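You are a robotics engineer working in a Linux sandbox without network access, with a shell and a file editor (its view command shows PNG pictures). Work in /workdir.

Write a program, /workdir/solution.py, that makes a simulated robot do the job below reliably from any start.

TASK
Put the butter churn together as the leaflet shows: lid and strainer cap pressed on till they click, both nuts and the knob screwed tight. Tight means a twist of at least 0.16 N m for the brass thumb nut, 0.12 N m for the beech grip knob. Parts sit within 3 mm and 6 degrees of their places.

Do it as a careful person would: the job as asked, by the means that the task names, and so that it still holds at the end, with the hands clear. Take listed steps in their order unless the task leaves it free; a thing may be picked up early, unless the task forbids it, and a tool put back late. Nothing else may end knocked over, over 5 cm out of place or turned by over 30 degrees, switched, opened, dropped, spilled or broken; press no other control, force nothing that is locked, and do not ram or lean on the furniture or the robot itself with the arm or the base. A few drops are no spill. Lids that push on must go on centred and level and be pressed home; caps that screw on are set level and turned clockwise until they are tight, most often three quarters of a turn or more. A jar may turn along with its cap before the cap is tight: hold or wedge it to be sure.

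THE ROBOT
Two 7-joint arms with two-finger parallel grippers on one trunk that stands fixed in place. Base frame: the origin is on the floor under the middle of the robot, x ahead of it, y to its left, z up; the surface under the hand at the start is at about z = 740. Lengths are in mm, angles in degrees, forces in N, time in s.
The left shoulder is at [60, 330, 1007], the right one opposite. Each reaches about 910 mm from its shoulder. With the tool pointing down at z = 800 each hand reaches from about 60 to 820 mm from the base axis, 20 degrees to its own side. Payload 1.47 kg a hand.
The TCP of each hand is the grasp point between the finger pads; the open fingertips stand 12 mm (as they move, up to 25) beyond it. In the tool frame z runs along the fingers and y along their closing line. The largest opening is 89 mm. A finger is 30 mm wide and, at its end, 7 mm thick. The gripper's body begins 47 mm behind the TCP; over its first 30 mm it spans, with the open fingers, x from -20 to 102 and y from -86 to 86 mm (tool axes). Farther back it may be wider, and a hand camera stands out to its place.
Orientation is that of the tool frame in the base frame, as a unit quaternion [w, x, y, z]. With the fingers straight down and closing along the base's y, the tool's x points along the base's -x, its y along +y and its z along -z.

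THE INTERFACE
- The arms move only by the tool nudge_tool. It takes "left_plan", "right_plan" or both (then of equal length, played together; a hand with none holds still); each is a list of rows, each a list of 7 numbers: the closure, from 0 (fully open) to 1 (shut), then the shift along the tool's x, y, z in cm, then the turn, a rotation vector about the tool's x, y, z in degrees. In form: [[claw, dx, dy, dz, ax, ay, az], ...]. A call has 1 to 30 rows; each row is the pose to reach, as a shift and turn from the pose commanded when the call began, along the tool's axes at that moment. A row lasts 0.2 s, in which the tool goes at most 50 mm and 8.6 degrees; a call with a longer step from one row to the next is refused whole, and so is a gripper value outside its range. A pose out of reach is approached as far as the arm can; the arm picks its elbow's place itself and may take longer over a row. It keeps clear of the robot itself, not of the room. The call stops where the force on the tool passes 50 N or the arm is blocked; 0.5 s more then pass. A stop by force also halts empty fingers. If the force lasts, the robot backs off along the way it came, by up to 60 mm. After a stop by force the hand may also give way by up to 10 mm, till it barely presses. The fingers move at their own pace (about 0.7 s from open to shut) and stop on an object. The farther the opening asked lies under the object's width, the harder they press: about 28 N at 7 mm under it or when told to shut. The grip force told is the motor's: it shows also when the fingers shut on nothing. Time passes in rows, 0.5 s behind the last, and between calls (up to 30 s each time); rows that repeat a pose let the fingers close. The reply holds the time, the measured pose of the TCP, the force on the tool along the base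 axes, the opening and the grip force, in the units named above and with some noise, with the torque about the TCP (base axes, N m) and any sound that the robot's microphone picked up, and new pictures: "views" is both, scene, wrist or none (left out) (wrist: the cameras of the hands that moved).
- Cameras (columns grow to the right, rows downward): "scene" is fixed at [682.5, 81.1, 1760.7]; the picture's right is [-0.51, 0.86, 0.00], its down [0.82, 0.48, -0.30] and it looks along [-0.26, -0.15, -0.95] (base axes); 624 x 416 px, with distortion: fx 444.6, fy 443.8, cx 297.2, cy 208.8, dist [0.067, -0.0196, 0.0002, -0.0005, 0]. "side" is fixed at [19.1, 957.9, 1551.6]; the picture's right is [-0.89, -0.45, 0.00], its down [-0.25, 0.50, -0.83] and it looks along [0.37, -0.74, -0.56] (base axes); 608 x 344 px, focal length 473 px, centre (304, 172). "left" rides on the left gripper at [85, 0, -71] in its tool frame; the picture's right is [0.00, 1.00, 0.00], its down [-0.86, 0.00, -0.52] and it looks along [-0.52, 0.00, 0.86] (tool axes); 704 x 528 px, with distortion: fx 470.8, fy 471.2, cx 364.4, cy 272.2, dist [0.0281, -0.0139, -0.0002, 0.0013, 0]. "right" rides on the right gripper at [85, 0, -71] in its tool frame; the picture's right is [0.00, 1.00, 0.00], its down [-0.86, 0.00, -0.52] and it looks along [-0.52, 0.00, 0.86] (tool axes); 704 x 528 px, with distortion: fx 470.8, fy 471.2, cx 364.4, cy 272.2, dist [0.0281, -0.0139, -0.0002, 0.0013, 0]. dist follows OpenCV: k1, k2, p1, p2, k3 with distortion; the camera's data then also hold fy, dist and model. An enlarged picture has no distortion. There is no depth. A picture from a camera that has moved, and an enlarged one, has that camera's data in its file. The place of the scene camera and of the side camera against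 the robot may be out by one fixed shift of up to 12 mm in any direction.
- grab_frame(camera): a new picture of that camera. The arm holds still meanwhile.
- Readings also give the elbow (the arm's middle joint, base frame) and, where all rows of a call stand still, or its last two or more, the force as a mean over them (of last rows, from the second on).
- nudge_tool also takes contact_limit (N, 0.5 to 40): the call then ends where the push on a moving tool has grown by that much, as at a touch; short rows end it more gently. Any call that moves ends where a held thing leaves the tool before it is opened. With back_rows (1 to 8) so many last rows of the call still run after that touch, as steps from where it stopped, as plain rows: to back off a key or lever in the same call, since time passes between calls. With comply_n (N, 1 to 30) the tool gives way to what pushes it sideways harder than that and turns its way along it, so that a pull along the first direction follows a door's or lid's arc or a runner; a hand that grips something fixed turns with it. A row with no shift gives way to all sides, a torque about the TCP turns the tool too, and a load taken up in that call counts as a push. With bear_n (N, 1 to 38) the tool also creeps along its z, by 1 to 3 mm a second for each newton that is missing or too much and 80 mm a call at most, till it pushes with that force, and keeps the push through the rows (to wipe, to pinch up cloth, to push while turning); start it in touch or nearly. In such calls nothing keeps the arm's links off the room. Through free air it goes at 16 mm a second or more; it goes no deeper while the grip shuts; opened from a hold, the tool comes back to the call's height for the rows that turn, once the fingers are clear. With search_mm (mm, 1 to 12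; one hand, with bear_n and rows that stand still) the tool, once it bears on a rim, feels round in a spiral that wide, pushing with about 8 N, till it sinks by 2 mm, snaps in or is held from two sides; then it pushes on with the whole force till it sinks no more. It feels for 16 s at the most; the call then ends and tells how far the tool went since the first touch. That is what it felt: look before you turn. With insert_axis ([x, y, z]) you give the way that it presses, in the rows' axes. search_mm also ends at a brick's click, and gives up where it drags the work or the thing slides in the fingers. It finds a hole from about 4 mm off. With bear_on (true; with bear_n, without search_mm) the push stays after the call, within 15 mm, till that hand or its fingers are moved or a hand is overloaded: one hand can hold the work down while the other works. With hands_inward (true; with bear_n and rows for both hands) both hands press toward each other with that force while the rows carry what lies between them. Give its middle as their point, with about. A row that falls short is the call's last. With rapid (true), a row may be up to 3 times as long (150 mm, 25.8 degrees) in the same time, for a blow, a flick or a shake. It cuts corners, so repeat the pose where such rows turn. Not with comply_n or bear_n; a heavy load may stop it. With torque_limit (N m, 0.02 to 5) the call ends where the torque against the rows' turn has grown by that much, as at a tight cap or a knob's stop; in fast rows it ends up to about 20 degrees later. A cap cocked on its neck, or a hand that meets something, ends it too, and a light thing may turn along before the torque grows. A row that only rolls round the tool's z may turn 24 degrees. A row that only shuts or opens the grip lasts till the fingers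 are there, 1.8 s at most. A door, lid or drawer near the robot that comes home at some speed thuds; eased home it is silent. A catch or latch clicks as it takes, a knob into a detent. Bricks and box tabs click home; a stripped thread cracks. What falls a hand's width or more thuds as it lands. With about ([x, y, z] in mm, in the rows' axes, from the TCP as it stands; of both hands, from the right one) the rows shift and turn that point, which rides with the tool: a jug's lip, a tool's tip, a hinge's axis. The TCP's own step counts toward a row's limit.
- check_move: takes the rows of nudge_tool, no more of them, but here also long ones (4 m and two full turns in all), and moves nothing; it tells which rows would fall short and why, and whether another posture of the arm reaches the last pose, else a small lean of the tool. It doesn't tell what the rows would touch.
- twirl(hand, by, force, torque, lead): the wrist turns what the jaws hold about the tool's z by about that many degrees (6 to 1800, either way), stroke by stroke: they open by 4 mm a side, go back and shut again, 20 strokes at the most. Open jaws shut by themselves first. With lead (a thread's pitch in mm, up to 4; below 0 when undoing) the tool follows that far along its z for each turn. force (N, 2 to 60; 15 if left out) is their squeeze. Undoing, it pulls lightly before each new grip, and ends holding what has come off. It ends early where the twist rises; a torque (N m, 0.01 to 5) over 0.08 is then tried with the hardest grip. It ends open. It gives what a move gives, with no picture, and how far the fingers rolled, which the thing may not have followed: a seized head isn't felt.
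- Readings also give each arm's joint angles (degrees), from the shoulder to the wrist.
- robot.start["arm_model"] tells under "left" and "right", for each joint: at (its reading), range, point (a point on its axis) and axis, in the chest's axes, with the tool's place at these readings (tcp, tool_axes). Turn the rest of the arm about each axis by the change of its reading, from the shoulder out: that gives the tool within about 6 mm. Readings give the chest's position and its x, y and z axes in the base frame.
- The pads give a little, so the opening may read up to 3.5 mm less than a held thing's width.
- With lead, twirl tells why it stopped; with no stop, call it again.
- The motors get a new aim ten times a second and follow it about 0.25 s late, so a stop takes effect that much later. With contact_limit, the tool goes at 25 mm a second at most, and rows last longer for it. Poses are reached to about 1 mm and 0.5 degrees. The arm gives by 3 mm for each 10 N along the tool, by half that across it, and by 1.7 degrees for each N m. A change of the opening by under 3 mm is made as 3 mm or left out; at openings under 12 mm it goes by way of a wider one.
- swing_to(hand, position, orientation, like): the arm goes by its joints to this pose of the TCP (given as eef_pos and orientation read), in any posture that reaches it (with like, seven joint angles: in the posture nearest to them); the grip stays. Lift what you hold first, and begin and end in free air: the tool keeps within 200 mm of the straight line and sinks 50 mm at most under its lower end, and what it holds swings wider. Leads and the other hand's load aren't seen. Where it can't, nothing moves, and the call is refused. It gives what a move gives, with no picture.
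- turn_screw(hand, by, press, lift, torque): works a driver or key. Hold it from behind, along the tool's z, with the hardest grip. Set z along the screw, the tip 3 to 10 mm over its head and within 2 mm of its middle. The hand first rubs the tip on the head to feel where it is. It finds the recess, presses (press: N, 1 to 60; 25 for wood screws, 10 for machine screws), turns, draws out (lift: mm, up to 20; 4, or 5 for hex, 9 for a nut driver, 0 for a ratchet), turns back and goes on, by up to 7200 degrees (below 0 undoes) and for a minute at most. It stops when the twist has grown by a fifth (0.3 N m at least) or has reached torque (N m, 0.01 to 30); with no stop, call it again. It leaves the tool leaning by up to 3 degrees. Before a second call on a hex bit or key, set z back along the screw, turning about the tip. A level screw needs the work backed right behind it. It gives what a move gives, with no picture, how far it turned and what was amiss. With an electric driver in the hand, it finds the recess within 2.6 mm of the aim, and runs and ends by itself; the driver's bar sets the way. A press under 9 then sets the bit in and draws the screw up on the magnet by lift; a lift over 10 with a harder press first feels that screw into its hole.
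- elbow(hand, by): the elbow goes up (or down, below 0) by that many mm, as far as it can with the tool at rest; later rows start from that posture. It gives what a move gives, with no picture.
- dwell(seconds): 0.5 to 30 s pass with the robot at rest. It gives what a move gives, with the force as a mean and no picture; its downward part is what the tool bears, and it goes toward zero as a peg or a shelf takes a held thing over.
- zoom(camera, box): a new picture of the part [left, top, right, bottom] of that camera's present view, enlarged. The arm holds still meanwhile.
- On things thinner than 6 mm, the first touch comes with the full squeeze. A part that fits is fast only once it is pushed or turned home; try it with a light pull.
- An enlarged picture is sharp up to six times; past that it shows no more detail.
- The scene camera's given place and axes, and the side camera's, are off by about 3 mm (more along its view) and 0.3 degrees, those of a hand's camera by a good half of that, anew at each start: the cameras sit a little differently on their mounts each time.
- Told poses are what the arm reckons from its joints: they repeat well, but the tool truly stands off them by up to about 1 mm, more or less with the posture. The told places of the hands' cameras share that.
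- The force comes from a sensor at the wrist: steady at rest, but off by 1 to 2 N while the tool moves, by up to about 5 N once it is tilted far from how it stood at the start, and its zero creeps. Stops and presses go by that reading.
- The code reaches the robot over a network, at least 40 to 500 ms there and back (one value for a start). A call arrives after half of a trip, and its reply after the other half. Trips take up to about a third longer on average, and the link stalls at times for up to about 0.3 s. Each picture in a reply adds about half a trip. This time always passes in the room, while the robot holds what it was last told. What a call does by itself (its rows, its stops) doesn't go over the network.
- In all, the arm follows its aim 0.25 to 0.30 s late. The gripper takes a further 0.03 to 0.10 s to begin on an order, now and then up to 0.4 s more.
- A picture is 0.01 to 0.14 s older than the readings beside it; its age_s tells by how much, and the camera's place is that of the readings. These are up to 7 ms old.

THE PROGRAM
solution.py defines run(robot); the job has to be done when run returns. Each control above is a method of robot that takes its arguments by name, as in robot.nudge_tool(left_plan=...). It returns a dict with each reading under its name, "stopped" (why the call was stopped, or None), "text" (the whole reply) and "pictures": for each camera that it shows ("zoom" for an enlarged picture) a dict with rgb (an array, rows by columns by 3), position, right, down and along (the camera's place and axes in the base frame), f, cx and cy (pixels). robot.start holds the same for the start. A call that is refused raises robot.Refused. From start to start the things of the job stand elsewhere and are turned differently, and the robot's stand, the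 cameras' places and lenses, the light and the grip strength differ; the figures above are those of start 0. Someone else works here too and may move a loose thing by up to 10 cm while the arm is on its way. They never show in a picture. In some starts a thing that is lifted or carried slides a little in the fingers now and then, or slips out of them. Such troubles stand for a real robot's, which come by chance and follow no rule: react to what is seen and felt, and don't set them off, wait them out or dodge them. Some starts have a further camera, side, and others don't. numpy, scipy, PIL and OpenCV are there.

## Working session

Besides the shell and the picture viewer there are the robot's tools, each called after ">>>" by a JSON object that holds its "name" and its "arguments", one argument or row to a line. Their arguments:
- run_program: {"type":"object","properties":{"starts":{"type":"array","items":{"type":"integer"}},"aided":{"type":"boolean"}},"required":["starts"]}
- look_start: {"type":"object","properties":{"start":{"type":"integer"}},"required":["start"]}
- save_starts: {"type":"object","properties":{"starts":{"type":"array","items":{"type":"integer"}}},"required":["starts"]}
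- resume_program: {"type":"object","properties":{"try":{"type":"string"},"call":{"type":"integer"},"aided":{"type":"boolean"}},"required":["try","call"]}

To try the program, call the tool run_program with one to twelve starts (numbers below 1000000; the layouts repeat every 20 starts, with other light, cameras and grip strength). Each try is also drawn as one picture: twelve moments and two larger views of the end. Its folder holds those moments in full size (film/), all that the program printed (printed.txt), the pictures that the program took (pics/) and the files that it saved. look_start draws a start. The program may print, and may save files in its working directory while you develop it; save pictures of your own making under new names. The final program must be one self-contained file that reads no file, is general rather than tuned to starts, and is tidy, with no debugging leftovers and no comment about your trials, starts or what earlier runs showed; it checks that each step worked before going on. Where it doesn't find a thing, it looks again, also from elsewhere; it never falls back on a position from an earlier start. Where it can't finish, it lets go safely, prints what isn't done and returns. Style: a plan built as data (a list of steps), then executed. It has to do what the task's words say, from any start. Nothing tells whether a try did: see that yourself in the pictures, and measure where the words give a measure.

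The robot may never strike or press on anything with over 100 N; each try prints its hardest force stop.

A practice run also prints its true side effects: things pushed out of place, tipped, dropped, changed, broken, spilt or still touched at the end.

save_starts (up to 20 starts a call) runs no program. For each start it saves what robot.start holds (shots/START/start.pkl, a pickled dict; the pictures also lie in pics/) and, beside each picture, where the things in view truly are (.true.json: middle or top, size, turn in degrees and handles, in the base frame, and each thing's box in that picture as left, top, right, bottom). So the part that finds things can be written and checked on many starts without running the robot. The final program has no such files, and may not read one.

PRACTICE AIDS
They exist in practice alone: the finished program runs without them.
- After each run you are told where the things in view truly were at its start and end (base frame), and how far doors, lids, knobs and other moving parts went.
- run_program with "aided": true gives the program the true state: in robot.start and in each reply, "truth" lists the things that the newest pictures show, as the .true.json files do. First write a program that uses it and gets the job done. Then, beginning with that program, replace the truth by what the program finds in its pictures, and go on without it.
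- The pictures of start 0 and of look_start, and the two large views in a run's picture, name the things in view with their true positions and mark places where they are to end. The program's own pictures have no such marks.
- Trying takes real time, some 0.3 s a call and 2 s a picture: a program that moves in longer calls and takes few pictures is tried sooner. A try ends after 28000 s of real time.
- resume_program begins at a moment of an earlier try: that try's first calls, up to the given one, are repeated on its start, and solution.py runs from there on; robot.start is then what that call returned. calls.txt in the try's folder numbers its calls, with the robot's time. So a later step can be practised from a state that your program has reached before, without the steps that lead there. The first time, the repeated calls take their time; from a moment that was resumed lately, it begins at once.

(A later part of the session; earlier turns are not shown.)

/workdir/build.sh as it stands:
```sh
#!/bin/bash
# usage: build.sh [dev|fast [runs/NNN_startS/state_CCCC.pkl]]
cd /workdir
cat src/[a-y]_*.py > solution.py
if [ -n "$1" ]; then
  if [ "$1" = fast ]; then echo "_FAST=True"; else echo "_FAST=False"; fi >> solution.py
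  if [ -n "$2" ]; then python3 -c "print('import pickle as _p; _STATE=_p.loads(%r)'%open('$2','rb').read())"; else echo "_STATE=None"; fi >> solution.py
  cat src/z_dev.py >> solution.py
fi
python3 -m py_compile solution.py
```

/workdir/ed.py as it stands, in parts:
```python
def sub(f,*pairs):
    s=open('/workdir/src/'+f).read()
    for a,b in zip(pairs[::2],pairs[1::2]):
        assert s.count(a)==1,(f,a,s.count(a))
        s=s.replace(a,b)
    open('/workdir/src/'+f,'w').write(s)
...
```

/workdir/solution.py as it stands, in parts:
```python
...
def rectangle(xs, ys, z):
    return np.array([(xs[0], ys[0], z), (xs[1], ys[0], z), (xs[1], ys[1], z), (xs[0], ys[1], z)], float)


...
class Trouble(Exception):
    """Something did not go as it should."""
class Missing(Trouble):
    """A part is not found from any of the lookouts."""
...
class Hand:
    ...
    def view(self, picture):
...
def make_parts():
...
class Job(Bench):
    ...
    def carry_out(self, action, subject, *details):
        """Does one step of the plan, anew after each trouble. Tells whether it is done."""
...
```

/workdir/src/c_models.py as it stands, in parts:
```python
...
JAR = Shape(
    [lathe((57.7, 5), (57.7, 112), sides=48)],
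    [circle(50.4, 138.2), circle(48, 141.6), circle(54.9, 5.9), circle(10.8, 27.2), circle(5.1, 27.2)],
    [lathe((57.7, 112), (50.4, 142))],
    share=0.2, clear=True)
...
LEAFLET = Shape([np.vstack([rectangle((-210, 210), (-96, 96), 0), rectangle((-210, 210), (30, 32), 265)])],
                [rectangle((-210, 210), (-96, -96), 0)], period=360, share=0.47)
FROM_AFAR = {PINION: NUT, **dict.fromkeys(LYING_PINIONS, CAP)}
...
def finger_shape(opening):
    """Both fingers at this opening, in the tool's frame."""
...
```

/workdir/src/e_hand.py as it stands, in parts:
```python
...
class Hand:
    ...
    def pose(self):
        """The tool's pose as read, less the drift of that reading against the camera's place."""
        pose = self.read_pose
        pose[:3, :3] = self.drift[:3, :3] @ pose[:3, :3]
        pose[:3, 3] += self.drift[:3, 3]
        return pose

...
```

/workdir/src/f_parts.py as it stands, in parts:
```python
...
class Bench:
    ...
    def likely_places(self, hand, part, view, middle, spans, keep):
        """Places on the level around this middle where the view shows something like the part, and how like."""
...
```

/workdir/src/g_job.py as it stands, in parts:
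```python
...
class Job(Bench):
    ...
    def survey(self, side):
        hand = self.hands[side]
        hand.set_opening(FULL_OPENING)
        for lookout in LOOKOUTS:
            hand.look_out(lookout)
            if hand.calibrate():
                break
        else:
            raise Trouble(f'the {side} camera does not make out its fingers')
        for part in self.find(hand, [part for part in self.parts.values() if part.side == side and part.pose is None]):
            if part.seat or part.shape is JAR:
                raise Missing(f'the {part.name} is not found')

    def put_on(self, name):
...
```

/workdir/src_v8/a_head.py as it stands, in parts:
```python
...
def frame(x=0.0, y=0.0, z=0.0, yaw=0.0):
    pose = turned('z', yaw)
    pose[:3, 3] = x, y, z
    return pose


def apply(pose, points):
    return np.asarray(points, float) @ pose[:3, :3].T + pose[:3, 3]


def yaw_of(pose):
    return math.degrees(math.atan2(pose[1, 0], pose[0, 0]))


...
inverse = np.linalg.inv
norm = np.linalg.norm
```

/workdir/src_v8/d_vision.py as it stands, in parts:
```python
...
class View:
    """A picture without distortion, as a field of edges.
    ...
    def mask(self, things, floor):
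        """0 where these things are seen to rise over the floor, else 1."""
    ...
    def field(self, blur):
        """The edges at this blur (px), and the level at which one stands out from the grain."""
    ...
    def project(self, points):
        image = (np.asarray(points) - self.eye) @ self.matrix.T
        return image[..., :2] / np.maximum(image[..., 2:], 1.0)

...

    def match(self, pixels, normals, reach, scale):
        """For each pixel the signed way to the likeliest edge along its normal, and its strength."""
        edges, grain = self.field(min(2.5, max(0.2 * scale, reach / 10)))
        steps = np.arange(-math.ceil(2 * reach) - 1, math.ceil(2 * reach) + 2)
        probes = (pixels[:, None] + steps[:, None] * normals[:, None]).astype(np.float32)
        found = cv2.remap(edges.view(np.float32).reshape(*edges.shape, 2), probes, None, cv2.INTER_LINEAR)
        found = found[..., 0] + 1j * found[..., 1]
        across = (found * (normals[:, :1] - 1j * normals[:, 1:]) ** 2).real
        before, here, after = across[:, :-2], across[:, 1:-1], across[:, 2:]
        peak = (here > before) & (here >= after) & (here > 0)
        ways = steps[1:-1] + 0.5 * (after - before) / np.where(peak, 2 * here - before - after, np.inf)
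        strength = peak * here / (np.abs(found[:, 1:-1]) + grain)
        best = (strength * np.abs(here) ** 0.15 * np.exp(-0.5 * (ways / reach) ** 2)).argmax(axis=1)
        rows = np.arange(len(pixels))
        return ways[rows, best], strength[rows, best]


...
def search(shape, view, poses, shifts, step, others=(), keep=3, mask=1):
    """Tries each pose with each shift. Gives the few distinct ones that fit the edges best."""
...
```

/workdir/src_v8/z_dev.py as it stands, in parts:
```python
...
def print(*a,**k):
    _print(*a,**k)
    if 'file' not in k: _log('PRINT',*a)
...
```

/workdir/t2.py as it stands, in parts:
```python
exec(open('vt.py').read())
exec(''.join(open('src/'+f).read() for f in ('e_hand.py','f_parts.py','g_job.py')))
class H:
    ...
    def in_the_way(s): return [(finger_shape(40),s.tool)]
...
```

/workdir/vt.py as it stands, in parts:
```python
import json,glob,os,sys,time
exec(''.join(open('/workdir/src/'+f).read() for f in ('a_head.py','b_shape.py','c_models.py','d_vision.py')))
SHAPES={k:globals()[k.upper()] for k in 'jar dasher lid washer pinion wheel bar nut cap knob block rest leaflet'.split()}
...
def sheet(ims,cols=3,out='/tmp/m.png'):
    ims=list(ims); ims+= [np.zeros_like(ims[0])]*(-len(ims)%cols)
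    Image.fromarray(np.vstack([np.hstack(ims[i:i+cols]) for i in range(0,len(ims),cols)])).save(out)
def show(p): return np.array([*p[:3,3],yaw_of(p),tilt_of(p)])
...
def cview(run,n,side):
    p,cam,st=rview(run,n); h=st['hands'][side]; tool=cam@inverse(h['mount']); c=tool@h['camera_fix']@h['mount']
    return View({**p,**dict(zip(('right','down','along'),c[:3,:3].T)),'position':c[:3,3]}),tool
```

```bash
cd /workdir && cat > /tmp/lf2.py <<'E'
__name__='x'; exec(open('t2.py').read())
import re
ims=[]
for run in ('071_start1','071_start221','071_start133','073_start225'):
    t=open(f'runs/{run}/log.txt').read()
    m=re.search(r'(\d+) +\d+ +found leaflet [\d.]+ \[\s*([-\d.]+)\s+([-\d.]+)\s+([-\d.]+)\s+([-\d.]+)',t)
    n=int(m.group(1)); pose=frame(*map(float,m.groups()[1:]))
    v,tool=cview(run,n,'right')
    # face: from (y=-96,z=0) to (y=30,z=265)
    u,w=np.meshgrid(np.arange(-220,220,0.6),np.arange(300,-10,-0.6))
    L=math.hypot(126,265); pts=np.stack([u,-96+126*w/L,265*w/L],-1)
    px=v.project(apply(pose,pts)).astype(np.float32)
    im=cv2.remap(v.rgb,px,None,cv2.INTER_LINEAR).clip(0,255).astype(np.uint8); ims.append(im)
    print(run,show(pose),v.eye)
sheet(ims,2,'/tmp/m.png')
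E
python3 /tmp/lf2.py; ls shots/100 shots/100/pics | head -20
```

```text
071_start1 [769.7 -37.2 740.1 -90.7   0. ] [ 480.64  119.7  1064.1 ]
071_start221 [769.6 -36.4 740.  -90.8   0. ] [ 305.96 -189.88 1199.55]
071_start133 [816.6 -70.5 739.8 -97.9   0. ] [ 305.69 -191.08 1199.3 ]
073_start225 [ 838.8  -73.   740.  -100.     0. ] [ 300.97 -190.78 1202.93]
shots/100:
pics
start.pkl

shots/100/pics:
000_left.json
000_left.png
000_left.true.json
000_right.json
000_right.png
000_right.true.json
000_scene.json
000_scene.png
000_scene.true.json
000_side.json
000_side.png
000_side.true.json
```

View /tmp/m.png

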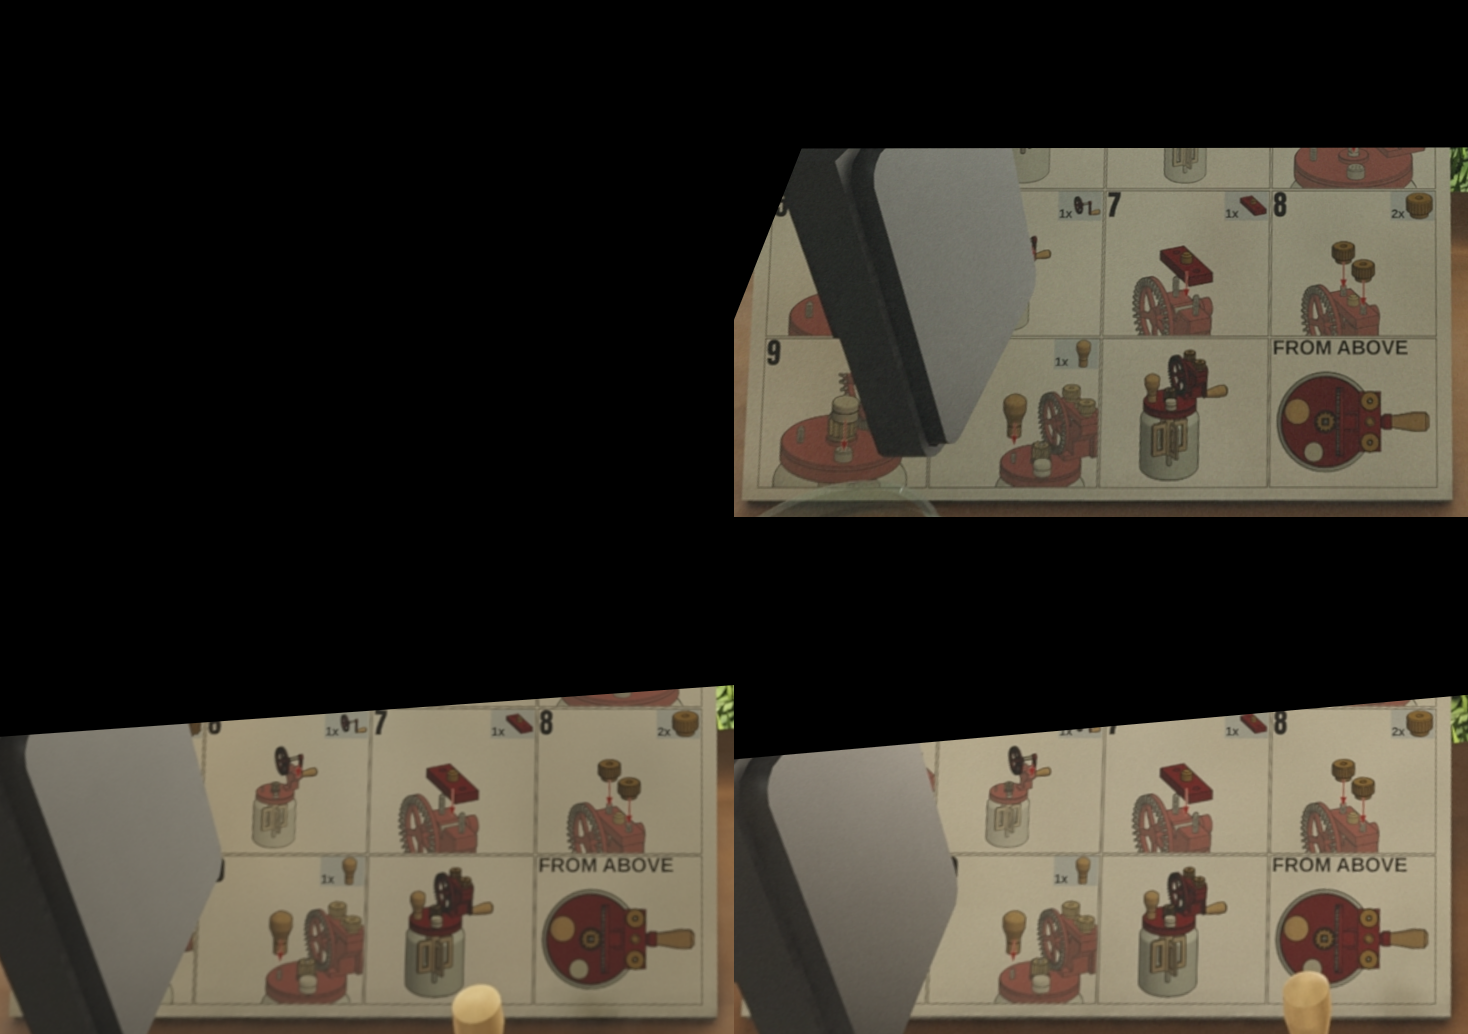

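```bash
cd /workdir && cat > /tmp/lf3.py <<'E'
__name__='x'; exec(open('t2.py').read())
import re
def busy(v,pose,others):
    inside=(v.mask([(LEAFLET,pose)],0)<v.mask(others,0))
    edges,grain=v.field(1.5)
    return (np.abs(edges[inside])>grain).mean() if inside.any() else 0, inside.mean()
res=[]
for f in sorted(glob.glob('runs/0[5-7]*/log.txt')):
    run=f.split('/')[1]; t=open(f).read()
    if 'STEP survey' not in t or not glob.glob(f'runs/{run}/state_*'): continue
    for m in re.finditer(r'(\d+) +\d+ +(found|none) +leaflet ([\d.]+) \[\s*([-\d.]+)\s+([-\d.]+)\s+([-\d.]+)\s+([-\d.]+)',t):
        n=int(m.group(1)); pose=frame(*map(float,m.groups()[3:]))
        try: v,tool=cview(run,n,'right')
        except Exception as e: continue
        if norm(v.eye-(305,-190,1200))>20 and run!='076_start236': continue
        b=busy(v,pose,[(finger_shape(88.8),tool)])
        res.append((round(b[0],3),round(b[1],2),run,n,m.group(3),pose[:2,3].round()))
for r in res:
    if r[2]=='076_start236': print(r)
o=sorted([r for r in res if r[2]!='076_start236'],key=lambda r:r[0]); print(len(o)); [print(r) for r in o[:8]+o[-2:]]
E
python3 /tmp/lf3.py
```

```text
(np.float64(0.353), np.float64(0.39), '076_start236', 10, '0.45', array([818., 136.]))
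(np.float64(0.188), np.float64(0.37), '076_start236', 11, '0.39', array([ 746., -318.]))
(np.float64(0.205), np.float64(0.39), '076_start236', 12, '0.44', array([ 739., -320.]))
(np.float64(0.166), np.float64(0.37), '076_start236', 13, '0.45', array([ 754., -317.]))
(np.float64(0.224), np.float64(0.42), '076_start236', 14, '0.41', array([ 730., -321.]))
(np.float64(0.23), np.float64(0.46), '076_start236', 15, '0.18', array([ 694., -329.]))
(np.float64(0.174), np.float64(0.44), '076_start236', 30, '0.45', array([ 495., -134.]))
(np.float64(0.172), np.float64(0.45), '076_start236', 31, '0.44', array([ 495., -125.]))
(np.float64(0.169), np.float64(0.53), '076_start236', 32, '0.46', array([495., -85.]))
(np.float64(0.174), np.float64(0.49), '076_start236', 33, '0.44', array([ 495., -105.]))
(np.float64(0.171), np.float64(0.62), '076_start236', 34, '0.43', array([494., -45.]))
(np.float64(0.186), np.float64(0.56), '076_start236', 35, '0.41', array([459., -80.]))
(np.float64(0.146), np.float64(0.23), '076_start236', 39, '0.27', array([ 732., -315.]))
(np.float64(0.142), np.float64(0.23), '076_start236', 40, '0.22', array([ 734., -335.]))
(np.float64(0.097), np.float64(0.21), '076_start236', 41, '0.17', array([ 760., -340.]))
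(np.float64(0.1), np.float64(0.22), '076_start236', 42, '0.22', array([ 750., -340.]))
(np.float64(0.115), np.float64(0.22), '076_start236', 43, '0.21', array([ 745., -325.]))
(np.float64(0.075), np.float64(0.21), '076_start236', 44, '0.18', array([ 765., -335.]))
(np.float64(0.149), np.float64(0.51), '076_start236', 48, '0.55', array([ 399., -350.]))
60
(np.float64(0.326), np.float64(0.37), '051_start6', 15, '0.58', array([829., 100.]))
(np.float64(0.33), np.float64(0.37), '053_start16', 9, '0.52', array([820.,  42.]))
(np.float64(0.338), np.float64(0.39), '076_start16', 9, '0.58', array([820.,  37.]))
(np.float64(0.339), np.float64(0.37), '076_start206', 9, '0.57', array([829., 101.]))
(np.float64(0.369), np.float64(0.35), '059_start209', 14, '0.66', array([827., 101.]))
(np.float64(0.376), np.float64(0.34), '053_start9', 14, '0.62', array([830.,  97.]))
(np.float64(0.376), np.float64(0.3), '059_start207', 9, '0.53', array([839., -25.]))
(np.float64(0.377), np.float64(0.3), '076_start207', 9, '0.52', array([839., -25.]))
(np.float64(0.448), np.float64(0.36), '061_start220', 14, '0.88', array([802., -20.]))
(np.float64(0.453), np.float64(0.3), '061_start222', 9, '0.86', array([818., -43.]))
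```

```bash
cd /workdir && python3 - <<'E'
from ed import *
sub('c_models.py', "period=360, share=0.47)", "period=360, share=0.3)")
sub('d_vision.py', '''    def match(self, pixels, normals, reach, scale):
''', '''    def printed(self, shape, pose, others):
        """Whether the shape's face is full of edges, as that of a printed sheet is."""
        edges, grain = self.field(1.5)
        face = self.mask([(shape, pose)], 0) < self.mask(others, 0)
        return (np.abs(edges[face]) > grain).sum() > 0.27 * face.sum()

    def match(self, pixels, normals, reach, scale):
''')
sub('f_parts.py', '''                    continue
                if again and''', '''                    continue
                if shape is LEAFLET and not view.printed(shape, pose, others):
                    continue
                if again and''')
E
./build.sh fast && echo "del PLAN[1:]" >> solution.py; rm final_candidate_3.py
```

```text
(no output)
```

>>> {"name": "run_program", "arguments": {
  "starts": [236,207,16,206,209,219],
  "aided": true
}}

```text
start 236: the program ran to its end; ended at 36 s after 22 calls; force stops 0; side effects: none; picture: runs/077_start236/film.png
truly, at the start (base frame, mm): glass churn jar middle [542.0, 25.0, 811.0], turned -96.0 degrees; beech dasher middle [494.0, 226.0, 828.0], turned -65.0 degrees; brass washer middle [639.0, -344.0, 755.0], turned -54.0 degrees; brass pinion middle [388.0, -42.0, 748.0], turned -111.0 degrees; crank wheel middle [619.0, -204.0, 795.0], turned -81.0 degrees; red bearing bar middle [442.0, -246.0, 749.0], turned -13.0 degrees; red churn lid middle [635.0, 275.0, 786.0], turned -90.0 degrees; brass thumb nut middle [410.0, -147.0, 748.0], turned -56.0 degrees; brass thumb nut middle [414.0,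 -349.0, 748.0], turned -98.0 degrees; white strainer cap middle [408.0, 225.0, 748.0], turned -86.0 degrees; beech grip knob middle [478.0, 389.0, 768.0], turned -87.0 degrees; dasher block middle [494.0, 226.0, 753.0], turned -85.0 degrees
truly, at the end (base frame, mm): glass churn jar middle [542.0, 25.0, 811.0], turned -96.0 degrees; beech dasher middle [494.0, 226.0, 828.0], turned -65.0 degrees; brass washer middle [639.0, -344.0, 755.0], turned -54.0 degrees; brass pinion middle [388.0, -42.0, 748.0], turned -111.0 degrees; crank wheel middle [619.0, -204.0, 795.0], turned -81.0 degrees; red bearing bar middle [442.0, -246.0, 749.0], turned -13.0 degrees; red churn lid middle [635.0, 275.0, 786.0], turned -90.0 degrees; brass thumb nut middle [410.0, -147.0, 748.0], turned -56.0 degrees; brass thumb nut middle [414.0, -349.0, 748.0], turned -98.0 degrees; white strainer cap middle [408.0, 225.0, 748.0], turned -86.0 degrees; beech grip knob middle [478.0, 389.0, 768.0], turned -87.0 degrees; dasher block middle [494.0, 226.0, 753.0], turned -85.0 degrees; washer rest middle [639.0, -344.0, 747.0], turned -54.0 degrees
The churn is put together.

start 207: the program ran to its end; ended at 28 s after 21 calls; force stops 0; side effects: none; picture: runs/077_start207/film.png
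truly, at the start (base frame, mm): glass churn jar middle [512.0, 25.0, 811.0], turned -62.0 degrees; beech dasher middle [427.0, 218.0, 828.0], turned -54.0 degrees; brass washer middle [614.0, -311.0, 755.0], turned -110.0 degrees; brass pinion middle [416.0, -173.0, 748.0], turned -51.0 degrees; crank wheel middle [603.0, -167.0, 795.0], turned -74.0 degrees; red bearing bar middle [440.0, -288.0, 749.0], turned 33.0 degrees; red churn lid middle [614.0, 217.0, 786.0], turned -83.0 degrees; brass thumb nut middle [482.0, -203.0, 748.0], turned -114.0 degrees; brass thumb nut middle [553.0, -309.0, 748.0], turned -104.0 degrees; white strainer cap middle [422.0, 350.0, 748.0], turned -108.0 degrees; beech grip knob middle [588.0, 381.0, 768.0], turned -116.0 degrees; dasher block middle [427.0, 218.0, 753.0], turned -74.0 degrees
truly, at the end (base frame, mm): glass churn jar middle [512.0, 25.0, 811.0], turned -62.0 degrees; beech dasher middle [427.0, 218.0, 828.0], turned -54.0 degrees; brass washer middle [614.0, -311.0, 755.0], turned -110.0 degrees; brass pinion middle [416.0, -173.0, 748.0], turned -51.0 degrees; crank wheel middle [603.0, -167.0, 795.0], turned -74.0 degrees; red bearing bar middle [440.0, -288.0, 749.0], turned 33.0 degrees; red churn lid middle [614.0, 217.0, 786.0], turned -83.0 degrees; brass thumb nut middle [482.0, -203.0, 748.0], turned -114.0 degrees; brass thumb nut middle [553.0, -309.0, 748.0], turned -104.0 degrees; white strainer cap middle [422.0, 350.0, 748.0], turned -108.0 degrees; beech grip knob middle [588.0, 381.0, 768.0], turned -116.0 degrees; dasher block middle [427.0, 218.0, 753.0], turned -74.0 degrees; washer rest middle [614.0, -311.0, 747.0], turned -110.0 degrees
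The churn is put together.

start 16: the program ran to its end; ended at 38 s after 21 calls; force stops 0; side effects: none; picture: runs/077_start16/film.png
truly, at the start (base frame, mm): glass churn jar middle [542.0, 25.0, 811.0], turned -96.0 degrees; beech dasher middle [494.0, 226.0, 828.0], turned -65.0 degrees; brass washer middle [639.0, -344.0, 755.0], turned -54.0 degrees; brass pinion middle [388.0, -42.0, 748.0], turned -111.0 degrees; crank wheel middle [619.0, -204.0, 795.0], turned -81.0 degrees; red bearing bar middle [442.0, -246.0, 749.0], turned -13.0 degrees; red churn lid middle [635.0, 275.0, 786.0], turned -90.0 degrees; brass thumb nut middle [410.0, -147.0, 748.0], turned -56.0 degrees; brass thumb nut middle [414.0, -349.0, 748.0], turned -98.0 degrees; white strainer cap middle [408.0, 225.0, 748.0], turned -86.0 degrees; beech grip knob middle [478.0, 389.0, 768.0], turned -87.0 degrees; dasher block middle [494.0, 226.0, 753.0], turned -85.0 degrees
truly, at the end (base frame, mm): glass churn jar middle [542.0, 25.0, 811.0], turned -96.0 degrees; beech dasher middle [494.0, 226.0, 828.0], turned -65.0 degrees; brass washer middle [639.0, -344.0, 755.0], turned -54.0 degrees; brass pinion middle [388.0, -42.0, 748.0], turned -111.0 degrees; crank wheel middle [619.0, -204.0, 795.0], turned -81.0 degrees; red bearing bar middle [442.0, -246.0, 749.0], turned -13.0 degrees; red churn lid middle [635.0, 275.0, 786.0], turned -90.0 degrees; brass thumb nut middle [410.0, -147.0, 748.0], turned -56.0 degrees; brass thumb nut middle [414.0, -349.0, 748.0], turned -98.0 degrees; white strainer cap middle [408.0, 225.0, 748.0], turned -86.0 degrees; beech grip knob middle [478.0, 389.0, 768.0], turned -87.0 degrees; dasher block middle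 [494.0, 226.0, 753.0], turned -85.0 degrees; washer rest middle [639.0, -344.0, 747.0], turned -54.0 degrees
The churn is put together.

start 206: the program ran to its end; ended at 29 s after 21 calls; force stops 0; side effects: none; picture: runs/077_start206/film.png
truly, at the start (base frame, mm): glass churn jar middle [522.0, -12.0, 811.0], turned -74.0 degrees; beech dasher middle [412.0, 182.0, 828.0], turned -34.0 degrees; brass washer middle [737.0, -296.0, 755.0], turned -80.0 degrees; brass pinion middle [402.0, -29.0, 748.0], turned -63.0 degrees; crank wheel middle [619.0, -201.0, 795.0], turned -75.0 degrees; red bearing bar middle [384.0, -225.0, 749.0], turned 21.0 degrees; red churn lid middle [611.0, 233.0, 786.0], turned -115.0 degrees; brass thumb nut middle [386.0, -156.0, 748.0], turned -62.0 degrees; brass thumb nut middle [543.0, -350.0, 748.0], turned -126.0 degrees; white strainer cap middle [436.0, 360.0, 748.0], turned -103.0 degrees; beech grip knob middle [584.0, 373.0, 768.0], turned -66.0 degrees; dasher block middle [412.0, 182.0, 753.0], turned -54.0 degrees
truly, at the end (base frame, mm): glass churn jar middle [522.0, -12.0, 811.0], turned -74.0 degrees; beech dasher middle [412.0, 182.0, 828.0], turned -34.0 degrees; brass washer middle [737.0, -296.0, 755.0], turned -80.0 degrees; brass pinion middle [402.0, -29.0, 748.0], turned -63.0 degrees; crank wheel middle [619.0, -201.0, 795.0], turned -75.0 degrees; red bearing bar middle [384.0, -225.0, 749.0], turned 21.0 degrees; red churn lid middle [611.0, 233.0, 786.0], turned -115.0 degrees; brass thumb nut middle [386.0, -156.0, 748.0], turned -62.0 degrees; brass thumb nut middle [543.0, -350.0, 748.0], turned -126.0 degrees; white strainer cap middle [436.0, 360.0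, 748.0], turned -103.0 degrees; beech grip knob middle [584.0, 373.0, 768.0], turned -66.0 degrees; dasher block middle [412.0, 182.0, 753.0], turned -54.0 degrees
The churn is put together.

start 209: the program ran to its end; ended at 51 s after 28 calls; force stops 0; side effects: none; picture: runs/077_start209/film.png
truly, at the start (base frame, mm): glass churn jar middle [478.0, 3.0, 811.0], turned -90.0 degrees; beech dasher middle [388.0, 175.0, 828.0], turned -88.0 degrees; brass washer middle [647.0, -302.0, 755.0], turned -82.0 degrees; brass pinion middle [344.0, -104.0, 748.0], turned -108.0 degrees; crank wheel middle [621.0, -122.0, 795.0], turned -80.0 degrees; red bearing bar middle [507.0, -143.0, 749.0], turned 17.0 degrees; red churn lid middle [609.0, 221.0, 786.0], turned -91.0 degrees; brass thumb nut middle [406.0, -190.0, 748.0], turned -108.0 degrees; brass thumb nut middle [536.0, -264.0, 748.0], turned -71.0 degrees; white strainer cap middle [507.0, 246.0, 748.0], turned -96.0 degrees; beech grip knob middle [586.0, 319.0, 768.0], turned -103.0 degrees; dasher block middle [388.0, 175.0, 753.0], turned -108.0 degrees; washer rest middle [647.0, -302.0, 747.0], turned -82.0 degrees
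truly, at the end (base frame, mm): glass churn jar middle [478.0, 3.0, 811.0], turned -90.0 degrees; beech dasher middle [388.0, 175.0, 828.0], turned -88.0 degrees; brass washer middle [647.0, -302.0, 755.0], turned -82.0 degrees; brass pinion middle [344.0, -104.0, 748.0], turned -108.0 degrees; crank wheel middle [621.0, -122.0, 795.0], turned -80.0 degrees; red bearing bar middle [507.0, -143.0, 749.0], turned 17.0 degrees; red churn lid middle [609.0, 221.0, 786.0], turned -91.0 degrees; brass thumb nut middle [406.0, -190.0, 748.0], turned -108.0 degrees; brass thumb nut middle [536.0, -264.0, 748.0], turned -71.0 degrees; white strainer cap middle [507.0, 246.0, 748.0], turned -96.0 degrees; beech grip knob middle [586.0, 319.0, 768.0], turned -103.0 degrees; dasher block middle [388.0, 175.0, 753.0], turned -108.0 degrees; washer rest middle [647.0, -302.0, 747.0], turned -82.0 degrees
The churn is put together.

start 219: the program ran to its end; ended at 29 s after 21 calls; force stops 0; side effects: none; picture: runs/077_start219/film.png
truly, at the start (base frame, mm): glass churn jar middle [487.0, 5.0, 811.0], turned -114.0 degrees; beech dasher middle [433.0, 225.0, 828.0], turned -59.0 degrees; brass washer middle [635.0, -294.0, 755.0], turned -105.0 degrees; brass pinion middle [353.0, -55.0, 748.0], turned -97.0 degrees; crank wheel middle [641.0, -104.0, 795.0], turned -61.0 degrees; red bearing bar middle [353.0, -235.0, 749.0], turned -5.0 degrees; red churn lid middle [632.0, 222.0, 786.0], turned -90.0 degrees; brass thumb nut middle [467.0, -193.0, 748.0], turned -104.0 degrees; brass thumb nut middle [517.0, -288.0, 748.0], turned -76.0 degrees; white strainer cap middle [510.0, 321.0, 748.0], turned -54.0 degrees; beech grip knob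 middle [607.0, 332.0, 768.0], turned -66.0 degrees; dasher block middle [433.0, 225.0, 753.0], turned -79.0 degrees
truly, at the end (base frame, mm): glass churn jar middle [487.0, 5.0, 811.0], turned -114.0 degrees; beech dasher middle [433.0, 225.0, 828.0], turned -59.0 degrees; brass washer middle [635.0, -294.0, 755.0], turned -105.0 degrees; brass pinion middle [353.0, -55.0, 748.0], turned -97.0 degrees; crank wheel middle [641.0, -104.0, 795.0], turned -61.0 degrees; red bearing bar middle [353.0, -235.0, 749.0], turned -5.0 degrees; red churn lid middle [632.0, 222.0, 786.0], turned -90.0 degrees; brass thumb nut middle [467.0, -193.0, 748.0], turned -104.0 degrees; brass thumb nut middle [517.0, -288.0, 748.0], turned -76.0 degrees; white strainer cap middle [510.0, 321.0, 748.0], turned -54.0 degrees; beech grip knob middle [607.0, 332.0, 768.0], turned -66.0 degrees; dasher block middle [433.0, 225.0, 753.0], turned -79.0 degrees; washer rest middle [635.0, -294.0, 747.0], turned -105.0 degrees
The churn is put together.
```

```bash
cd /workdir && for s in 236 207 16 206 209 219; do echo == $s $(./lg 077_start$s 150 | grep -cE "none"); ./lg 077_start$s 150 | grep -E "(found|none) +(leaflet|rest|washer)" | cut -c1-110; done; ./build.sh && cp solution.py final_candidate_4.py; python3 - <<'E'
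# dry test of the giving-up path with stub hands
exec(open('/workdir/solution.py').read())
class Hd:
    load=None; contorted=False
    def __init__(s,side): s.side=side
    def park(s): pass
j=Job.__new__(Job); j.parts=make_parts(); j.hands={s:Hd(s) for s in('left','right')}; j.come_clear=lambda:None; j.take_stock=lambda h:None
def a(job,name): raise Missing('gone')
def b(job,name): raise Trouble('other')
print(j.carry_out(a,'first nut'), j.parts['first nut'].setbacks); print(j.carry_out(b,'knob'), j.parts['knob'].setbacks)
print([l for l in open('/workdir/solution.py') if len(l)>121])
E
```

```text
== 236 2
 10 14 found leaflet 0.45 [819.2 139.1 739.9 -89.5 0. ] 
 13 14 found rest 0.72 [639.6 -343.2 740.2 126. 0. ] 
 14 14 found washer 0.83 [639.5 -343. 754.1 126.2 0. ] TRUE [639. -344. 754. -54. 0.]
== 207 2
 9 11 found leaflet 0.52 [839.2 -25.4 740.1 -75.6 0. ] 
 12 11 found rest 0.61 [616.4 -311.8 740.2 70.4 0. ] 
 13 11 found washer 0.81 [616.2 -311.6 754.2 70.1 0. ] TRUE [614. -311. 754. -110. 0.]
== 16 2
 9 14 found leaflet 0.56 [819.7 42.3 740. -89.7 0. ] 
 12 14 found rest 0.77 [638.9 -345.5 740.4 125.8 0. ] 
 13 14 found washer 0.80 [638.7 -345.3 754.4 125.3 0. ] TRUE [639. -344. 754. -54. 0.]
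== 206 2
 9 12 found leaflet 0.51 [826.6 100.9 740. -90.5 0. ] 
 12 12 found rest 0.80 [736.3 -295. 740.3 99.7 0. ] 
 13 12 found washer 0.69 [736.2 -295.1 754.3 100.1 0. ] TRUE [737. -296. 754. -80. 0.]
== 209 4
 14 27 found leaflet 0.47 [737.6 99.2 740. -57.1 0. ] 
 17 27 found rest 0.85 [644.1 -299.3 740.1 97.7 0. ] 
 18 27 found washer 0.82 [644. -299.3 754. 97.8 0. ] TRUE [647. -302. 754. -82. 0.]
== 219 2
 10 13 found leaflet 0.67 [856. 26.6 740.1 -92.1 0. ] 
 13 13 found rest 0.75 [634. -292.5 740.2 75. 0. ] 
 14 13 found washer 0.78 [633.9 -292.4 754.2 74.4 0. ] TRUE [635. -294. 754. -105. 0.]
Trouble: gone.
Trouble: gone.
Trouble: gone.
False 3
Trouble: other.
Trouble: other.
Trouble: other.
Trouble: other.
Trouble: other.
Trouble: other.
Trouble: other.
Trouble: other.
Trouble: other.
Trouble: other.
False 10
[]
```

```bash
cd /workdir && cat > /tmp/lf4.py <<'E'
__name__='x'; exec(open('t2.py').read())
import re,pickle
T={0:(802,-19,-91),1:(768,-37,-91),2:(819,-43,-95),3:(819,-32,-96),4:(793,9,-85),5:(839,-74,-100),6:(829,100,-90),7:(845,-66,-76),8:(835,-37,-97),9:(828,98,-78),10:(852,-3,-95),11:(835,18,-92),12:(824,31,-82),13:(816,-70,-98),14:(826,-26,-94),15:(849,-40,-101),16:(818,114,-90),17:(830,-23,-95),18:(849,-41,-93),19:(857,28,-92)}
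AX=('right','down','along')
st=pickle.load(open(sorted(glob.glob('runs/073_start227/state_*.pkl'))[-1],'rb')); mount=st['hands']['right']['mount']
def V(f):
    p=load(f); cam=frame(*p['position']); cam[:3,:3]=Rotation.from_matrix(np.transpose([p[a] for a in AX])).as_matrix()
    return View(p),cam@inverse(mount)
def pics():
    seen={}
    for d in sorted(glob.glob('runs/0[4-7]*_start*')):
        s=int(d.split('start')[1]); fs=sorted(glob.glob(d+'/pics/0[0-2]?_right.png'))[1:]
        fs=[f for f in fs if norm(np.array(json.load(open(f[:-4]+'.json'))['position'])-(305,-190,1200))<15]
        if fs: seen[s]=fs[-1]
    return seen
def err(p,s):
    t=T[s%20]; l=inverse(frame(t[0],t[1],740,t[2]))@p
    return round(l[0,3]),round(l[1,3]),round(yaw_of(l))
def busy(v,pose,others):
    face=(v.mask([(LEAFLET,pose)],0)<v.mask(others,0)); edges,grain=v.field(1.5)
    return (np.abs(edges[face])>grain).sum()/max(face.sum(),1)
if __file__.endswith('lf4.py') and len(sys.argv)>1:
    out={}
    for s,f in sorted(pics().items()):
        v,tool=V(f); b=Job.__new__(Job); b.parts=make_parts(); b.hands={}
        h=H(tool,'right'); h.in_the_way=lambda:[(finger_shape(88.8),tool)]
        c=[(sc,busy(v,pl,h.in_the_way()),err(pl,s)) for sc,pl in b.likely_places(h,b.parts['leaflet'],v,(560,0,740),(300,590),8)]
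        out[s]=sorted(c,reverse=True)
    pickle.dump(out,open('/tmp/lf4.pkl','wb'))
    ok=lambda e:abs(e[1])<15 and abs(e[2])<5
    print(len(out))
    for s,c in out.items():
        good=[x for x in c if ok(x[2])]; bad=[x for x in c if not ok(x[2]) and x[1]>0.27]
        if not good or bad and bad[0][0]>good[0][0]-0.08: print(s,'good',np.round(good[0][:2],2) if good else None,good and good[0][2],'bad',np.round(bad[0][:2],2) if bad else None,bad and bad[0][2])
E
time python3 /tmp/lf4.py go
```

```text
76
209 good [0.48 0.47] (-5, -4, 1) bad [0.43 0.43] (-16, -86, 21)
236 good [0.31 0.52] (-21, -4, 2) bad [0.31 0.29] (435, -88, -3)
real	1m17.186s
user	2m24.456s
sys	0m0.355s
```

```bash
cd /workdir && python3 - <<'E'
from ed import *
sub('c_models.py', "[rectangle((-210, 210), (-96, -96), 0)], period=360, share=0.3)", "[rectangle((-210, 210), (-96, -96), 0)], period=360)")
sub('g_job.py', '''            if part.seat or part.shape is JAR:
''', '''            if part.seat or part.shape is JAR:
                self.parts['leaflet'].pose = None  # if it was placed wrongly, it may be taken to hide the part
''')
E
./build.sh fast && echo "del PLAN[2:]" >> solution.py; rm final_candidate_4.py
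```

```text
(no output)
```

>>> {"name": "run_program", "arguments": {
  "starts": [236,209,206,207],
  "aided": true
}}

```text
start 236: the program ran to its end; ended at 107 s after 75 calls; force stops 0; side effects: none; picture: runs/078_start236/film.png
truly, at the start (base frame, mm): glass churn jar middle [542.0, 25.0, 811.0], turned -96.0 degrees; beech dasher middle [494.0, 226.0, 828.0], turned -65.0 degrees; brass washer middle [639.0, -344.0, 755.0], turned -54.0 degrees; brass pinion middle [388.0, -42.0, 748.0], turned -111.0 degrees; crank wheel middle [619.0, -204.0, 795.0], turned -81.0 degrees; red bearing bar middle [442.0, -246.0, 749.0], turned -13.0 degrees; red churn lid middle [635.0, 275.0, 786.0], turned -90.0 degrees; brass thumb nut middle [410.0, -147.0, 748.0], turned -56.0 degrees; brass thumb nut middle [414.0, -349.0, 748.0], turned -98.0 degrees; white strainer cap middle [408.0, 225.0, 748.0], turned -86.0 degrees; beech grip knob middle [478.0, 389.0, 768.0], turned -87.0 degrees; dasher block middle [494.0, 226.0, 753.0], turned -85.0 degrees
truly, at the end (base frame, mm): glass churn jar middle [542.0, 25.0, 811.0], turned -96.0 degrees; beech dasher middle [494.0, 226.0, 828.0], turned -65.0 degrees; brass washer middle [639.0, -344.0, 755.0], turned -54.0 degrees; brass pinion middle [388.0, -42.0, 748.0], turned -111.0 degrees; crank wheel middle [619.0, -204.0, 795.0], turned -81.0 degrees; red bearing bar middle [442.0, -246.0, 749.0], turned -13.0 degrees; red churn lid middle [635.0, 275.0, 786.0], turned -90.0 degrees; brass thumb nut middle [410.0, -147.0, 748.0], turned -56.0 degrees; brass thumb nut middle [414.0, -349.0, 748.0], turned -98.0 degrees; white strainer cap middle [408.0, 225.0, 748.0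], turned -86.0 degrees; beech grip knob middle [478.0, 389.0, 768.0], turned -87.0 degrees; dasher block middle [494.0, 226.0, 753.0], turned -85.0 degrees; washer rest middle [639.0, -344.0, 747.0], turned -54.0 degrees
The churn is put together.

start 209: the program ran to its end; ended at 78 s after 44 calls; force stops 0; side effects: none; picture: runs/078_start209/film.png
truly, at the start (base frame, mm): glass churn jar middle [478.0, 3.0, 811.0], turned -90.0 degrees; beech dasher middle [388.0, 175.0, 828.0], turned -88.0 degrees; brass washer middle [647.0, -302.0, 755.0], turned -82.0 degrees; brass pinion middle [344.0, -104.0, 748.0], turned -108.0 degrees; crank wheel middle [621.0, -122.0, 795.0], turned -80.0 degrees; red bearing bar middle [507.0, -143.0, 749.0], turned 17.0 degrees; red churn lid middle [609.0, 221.0, 786.0], turned -91.0 degrees; brass thumb nut middle [406.0, -190.0, 748.0], turned -108.0 degrees; brass thumb nut middle [536.0, -264.0, 748.0], turned -71.0 degrees; white strainer cap middle [507.0, 246.0, 748.0], turned -96.0 degrees; beech grip knob middle [586.0, 319.0, 768.0], turned -103.0 degrees; dasher block middle [388.0, 175.0, 753.0], turned -108.0 degrees; washer rest middle [647.0, -302.0, 747.0], turned -82.0 degrees
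truly, at the end (base frame, mm): glass churn jar middle [478.0, 3.0, 811.0], turned -90.0 degrees; beech dasher middle [388.0, 175.0, 828.0], turned -88.0 degrees; brass washer middle [647.0, -302.0, 755.0], turned -82.0 degrees; brass pinion middle [344.0, -104.0, 748.0], turned -108.0 degrees; crank wheel middle [621.0, -122.0, 795.0], turned -80.0 degrees; red bearing bar middle [507.0, -143.0, 749.0], turned 17.0 degrees; red churn lid middle [609.0, 221.0, 786.0], turned -91.0 degrees; brass thumb nut middle [406.0, -190.0, 748.0], turned -108.0 degrees; brass thumb nut middle [536.0, -264.0, 748.0], turned -71.0 degrees; white strainer cap middle [507.0, 246.0, 748.0], turned -96.0 degrees; beech grip knob middle [586.0, 319.0, 768.0], turned -103.0 degrees; dasher block middle [388.0, 175.0, 753.0], turned -108.0 degrees; washer rest middle [647.0, -302.0, 747.0], turned -82.0 degrees
The churn is put together.

start 206: the program ran to its end; ended at 51 s after 35 calls; force stops 0; side effects: none; picture: runs/078_start206/film.png
truly, at the start (base frame, mm): glass churn jar middle [522.0, -12.0, 811.0], turned -74.0 degrees; beech dasher middle [412.0, 182.0, 828.0], turned -34.0 degrees; brass washer middle [737.0, -296.0, 755.0], turned -80.0 degrees; brass pinion middle [402.0, -29.0, 748.0], turned -63.0 degrees; crank wheel middle [619.0, -201.0, 795.0], turned -75.0 degrees; red bearing bar middle [384.0, -225.0, 749.0], turned 21.0 degrees; red churn lid middle [611.0, 233.0, 786.0], turned -115.0 degrees; brass thumb nut middle [386.0, -156.0, 748.0], turned -62.0 degrees; brass thumb nut middle [543.0, -350.0, 748.0], turned -126.0 degrees; white strainer cap middle [436.0, 360.0, 748.0], turned -103.0 degrees; beech grip knob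 middle [584.0, 373.0, 768.0], turned -66.0 degrees; dasher block middle [412.0, 182.0, 753.0], turned -54.0 degrees
truly, at the end (base frame, mm): glass churn jar middle [522.0, -12.0, 811.0], turned -74.0 degrees; beech dasher middle [412.0, 182.0, 828.0], turned -34.0 degrees; brass washer middle [737.0, -296.0, 755.0], turned -80.0 degrees; brass pinion middle [402.0, -29.0, 748.0], turned -63.0 degrees; crank wheel middle [619.0, -201.0, 795.0], turned -75.0 degrees; red bearing bar middle [384.0, -225.0, 749.0], turned 21.0 degrees; red churn lid middle [611.0, 233.0, 786.0], turned -115.0 degrees; brass thumb nut middle [386.0, -156.0, 748.0], turned -62.0 degrees; brass thumb nut middle [543.0, -350.0, 748.0], turned -126.0 degrees; white strainer cap middle [436.0, 360.0, 748.0], turned -103.0 degrees; beech grip knob middle [584.0, 373.0, 768.0], turned -66.0 degrees; dasher block middle [412.0, 182.0, 753.0], turned -54.0 degrees
The churn is put together.

start 207: the program ran to its end; ended at 51 s after 36 calls; force stops 0; side effects: none; picture: runs/078_start207/film.png
truly, at the start (base frame, mm): glass churn jar middle [512.0, 25.0, 811.0], turned -62.0 degrees; beech dasher middle [427.0, 218.0, 828.0], turned -54.0 degrees; brass washer middle [614.0, -311.0, 755.0], turned -110.0 degrees; brass pinion middle [416.0, -173.0, 748.0], turned -51.0 degrees; crank wheel middle [603.0, -167.0, 795.0], turned -74.0 degrees; red bearing bar middle [440.0, -288.0, 749.0], turned 33.0 degrees; red churn lid middle [614.0, 217.0, 786.0], turned -83.0 degrees; brass thumb nut middle [482.0, -203.0, 748.0], turned -114.0 degrees; brass thumb nut middle [553.0, -309.0, 748.0], turned -104.0 degrees; white strainer cap middle [422.0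, 350.0, 748.0], turned -108.0 degrees; beech grip knob middle [588.0, 381.0, 768.0], turned -116.0 degrees; dasher block middle [427.0, 218.0, 753.0], turned -74.0 degrees
truly, at the end (base frame, mm): glass churn jar middle [512.0, 25.0, 811.0], turned -62.0 degrees; beech dasher middle [427.0, 218.0, 828.0], turned -54.0 degrees; brass washer middle [614.0, -311.0, 755.0], turned -110.0 degrees; brass pinion middle [416.0, -173.0, 748.0], turned -51.0 degrees; crank wheel middle [603.0, -167.0, 795.0], turned -74.0 degrees; red bearing bar middle [440.0, -288.0, 749.0], turned 33.0 degrees; red churn lid middle [614.0, 217.0, 786.0], turned -83.0 degrees; brass thumb nut middle [482.0, -203.0, 748.0], turned -114.0 degrees; brass thumb nut middle [553.0, -309.0, 748.0], turned -104.0 degrees; white strainer cap middle [422.0, 350.0, 748.0], turned -108.0 degrees; beech grip knob middle [588.0, 381.0, 768.0], turned -116.0 degrees; dasher block middle [427.0, 218.0, 753.0], turned -74.0 degrees; washer rest middle [614.0, -311.0, 747.0], turned -110.0 degrees
The churn is put together.
```

```bash
cd /workdir && for s in 236 209 206 207; do echo == $s $(./lg 078_start$s 150 | grep -E "none +leaflet" | awk '{printf "%s ",$5}'); ./lg 078_start$s 150 | grep -E "found +(leaflet|rest|washer|lid|jar)" | cut -c1-110; done
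```

```text
== 236 0.45 0.45 0.44 0.42 0.19 0.25 0.44 0.44 0.44 0.42 0.41 0.39 0.26 0.17 0.21 0.25 0.17 0.15 0.55 0.52 0.53 0.51 0.50 0.46
 18 14 found rest 0.72 [640. -343.2 740.1 126. 0. ] 
 19 14 found washer 0.82 [640. -343.1 754.1 126.4 0. ] TRUE [639. -344. 754. -54. 0.]
 57 70 found leaflet 0.81 [818.8 113.6 740.2 -89.5 0. ] 
 67 91 found jar 0.42 [540.4 25.1 739.8 -0.2 0. ] TRUE [542. 25. 740. -96. 0.]
 70 91 found lid 0.74 [633.6 280.5 739.6 -89.5 0. ] TRUE [635. 280.5 740. -90. 0. ]
== 209
 15 28 found leaflet 0.65 [826.7 100.9 739.9 -78. 0. ] 
 18 28 found rest 0.85 [644. -299.2 740.2 97.7 0. ] 
 19 28 found washer 0.81 [643.9 -299.1 754. 97.6 0. ] TRUE [647. -302. 754. -82. 0.]
 37 62 found jar 0.44 [475.9 1.6 739.9 0.2 0. ] TRUE [478. 3. 740. -90. 0.]
 40 62 found lid 0.71 [606.9 224.7 739.7 -91. 0. ] TRUE [609.1 226.5 740. -91. 0. ]
== 206
 9 12 found leaflet 0.50 [827.5 100.8 740. -90.9 0. ] 
 12 12 found rest 0.81 [736.1 -295.1 740.3 99.7 0. ] 
 13 12 found washer 0.69 [736. -295.1 754.2 99.9 0. ] TRUE [737. -296. 754. -80. 0.]
 28 37 found jar 0.44 [520.2 -10.9 739.8 -0.4 0. ] TRUE [522. -12. 740. -74. 0.]
 31 37 found lid 0.70 [610.7 238.1 739.7 -115.2 0. ] TRUE [613.3 238. 740. -115. 0. ]
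== 207
 9 11 found leaflet 0.53 [838.7 -25.5 740.1 -75.6 0. ] 
 12 11 found rest 0.62 [616.1 -311.9 740.2 70.4 0. ] 
 13 11 found washer 0.81 [616. -311.6 754.2 70.6 0. ] TRUE [614. -311. 754. -110. 0.]
 28 37 found jar 0.42 [513.8 24.8 740.3 0.1 0. ] TRUE [512. 25. 740. -62. 0.]
 31 37 found lid 0.75 [615.9 222.6 740.3 -82.3 0. ] TRUE [613.3 222.5 740. -83. 0. ]
```

```bash
cd /workdir && ./build.sh && cp solution.py final_candidate_5.py && awk 'length>120' solution.py; tail -12 solution.py; grep -nE "open\(|truth|pickle|_log" solution.py
```

```text
]


def run(robot):
    job, steps = Job(robot), list(PLAN)
    while steps and job.carry_out(*steps[0]):
        del steps[0]
    job.finish()
    for action, subject, *_ in steps:
        print(f'Not done: {action.__name__.replace("_", " ")}: {subject}.')
    if not steps:
        print('The churn is put together.')
```

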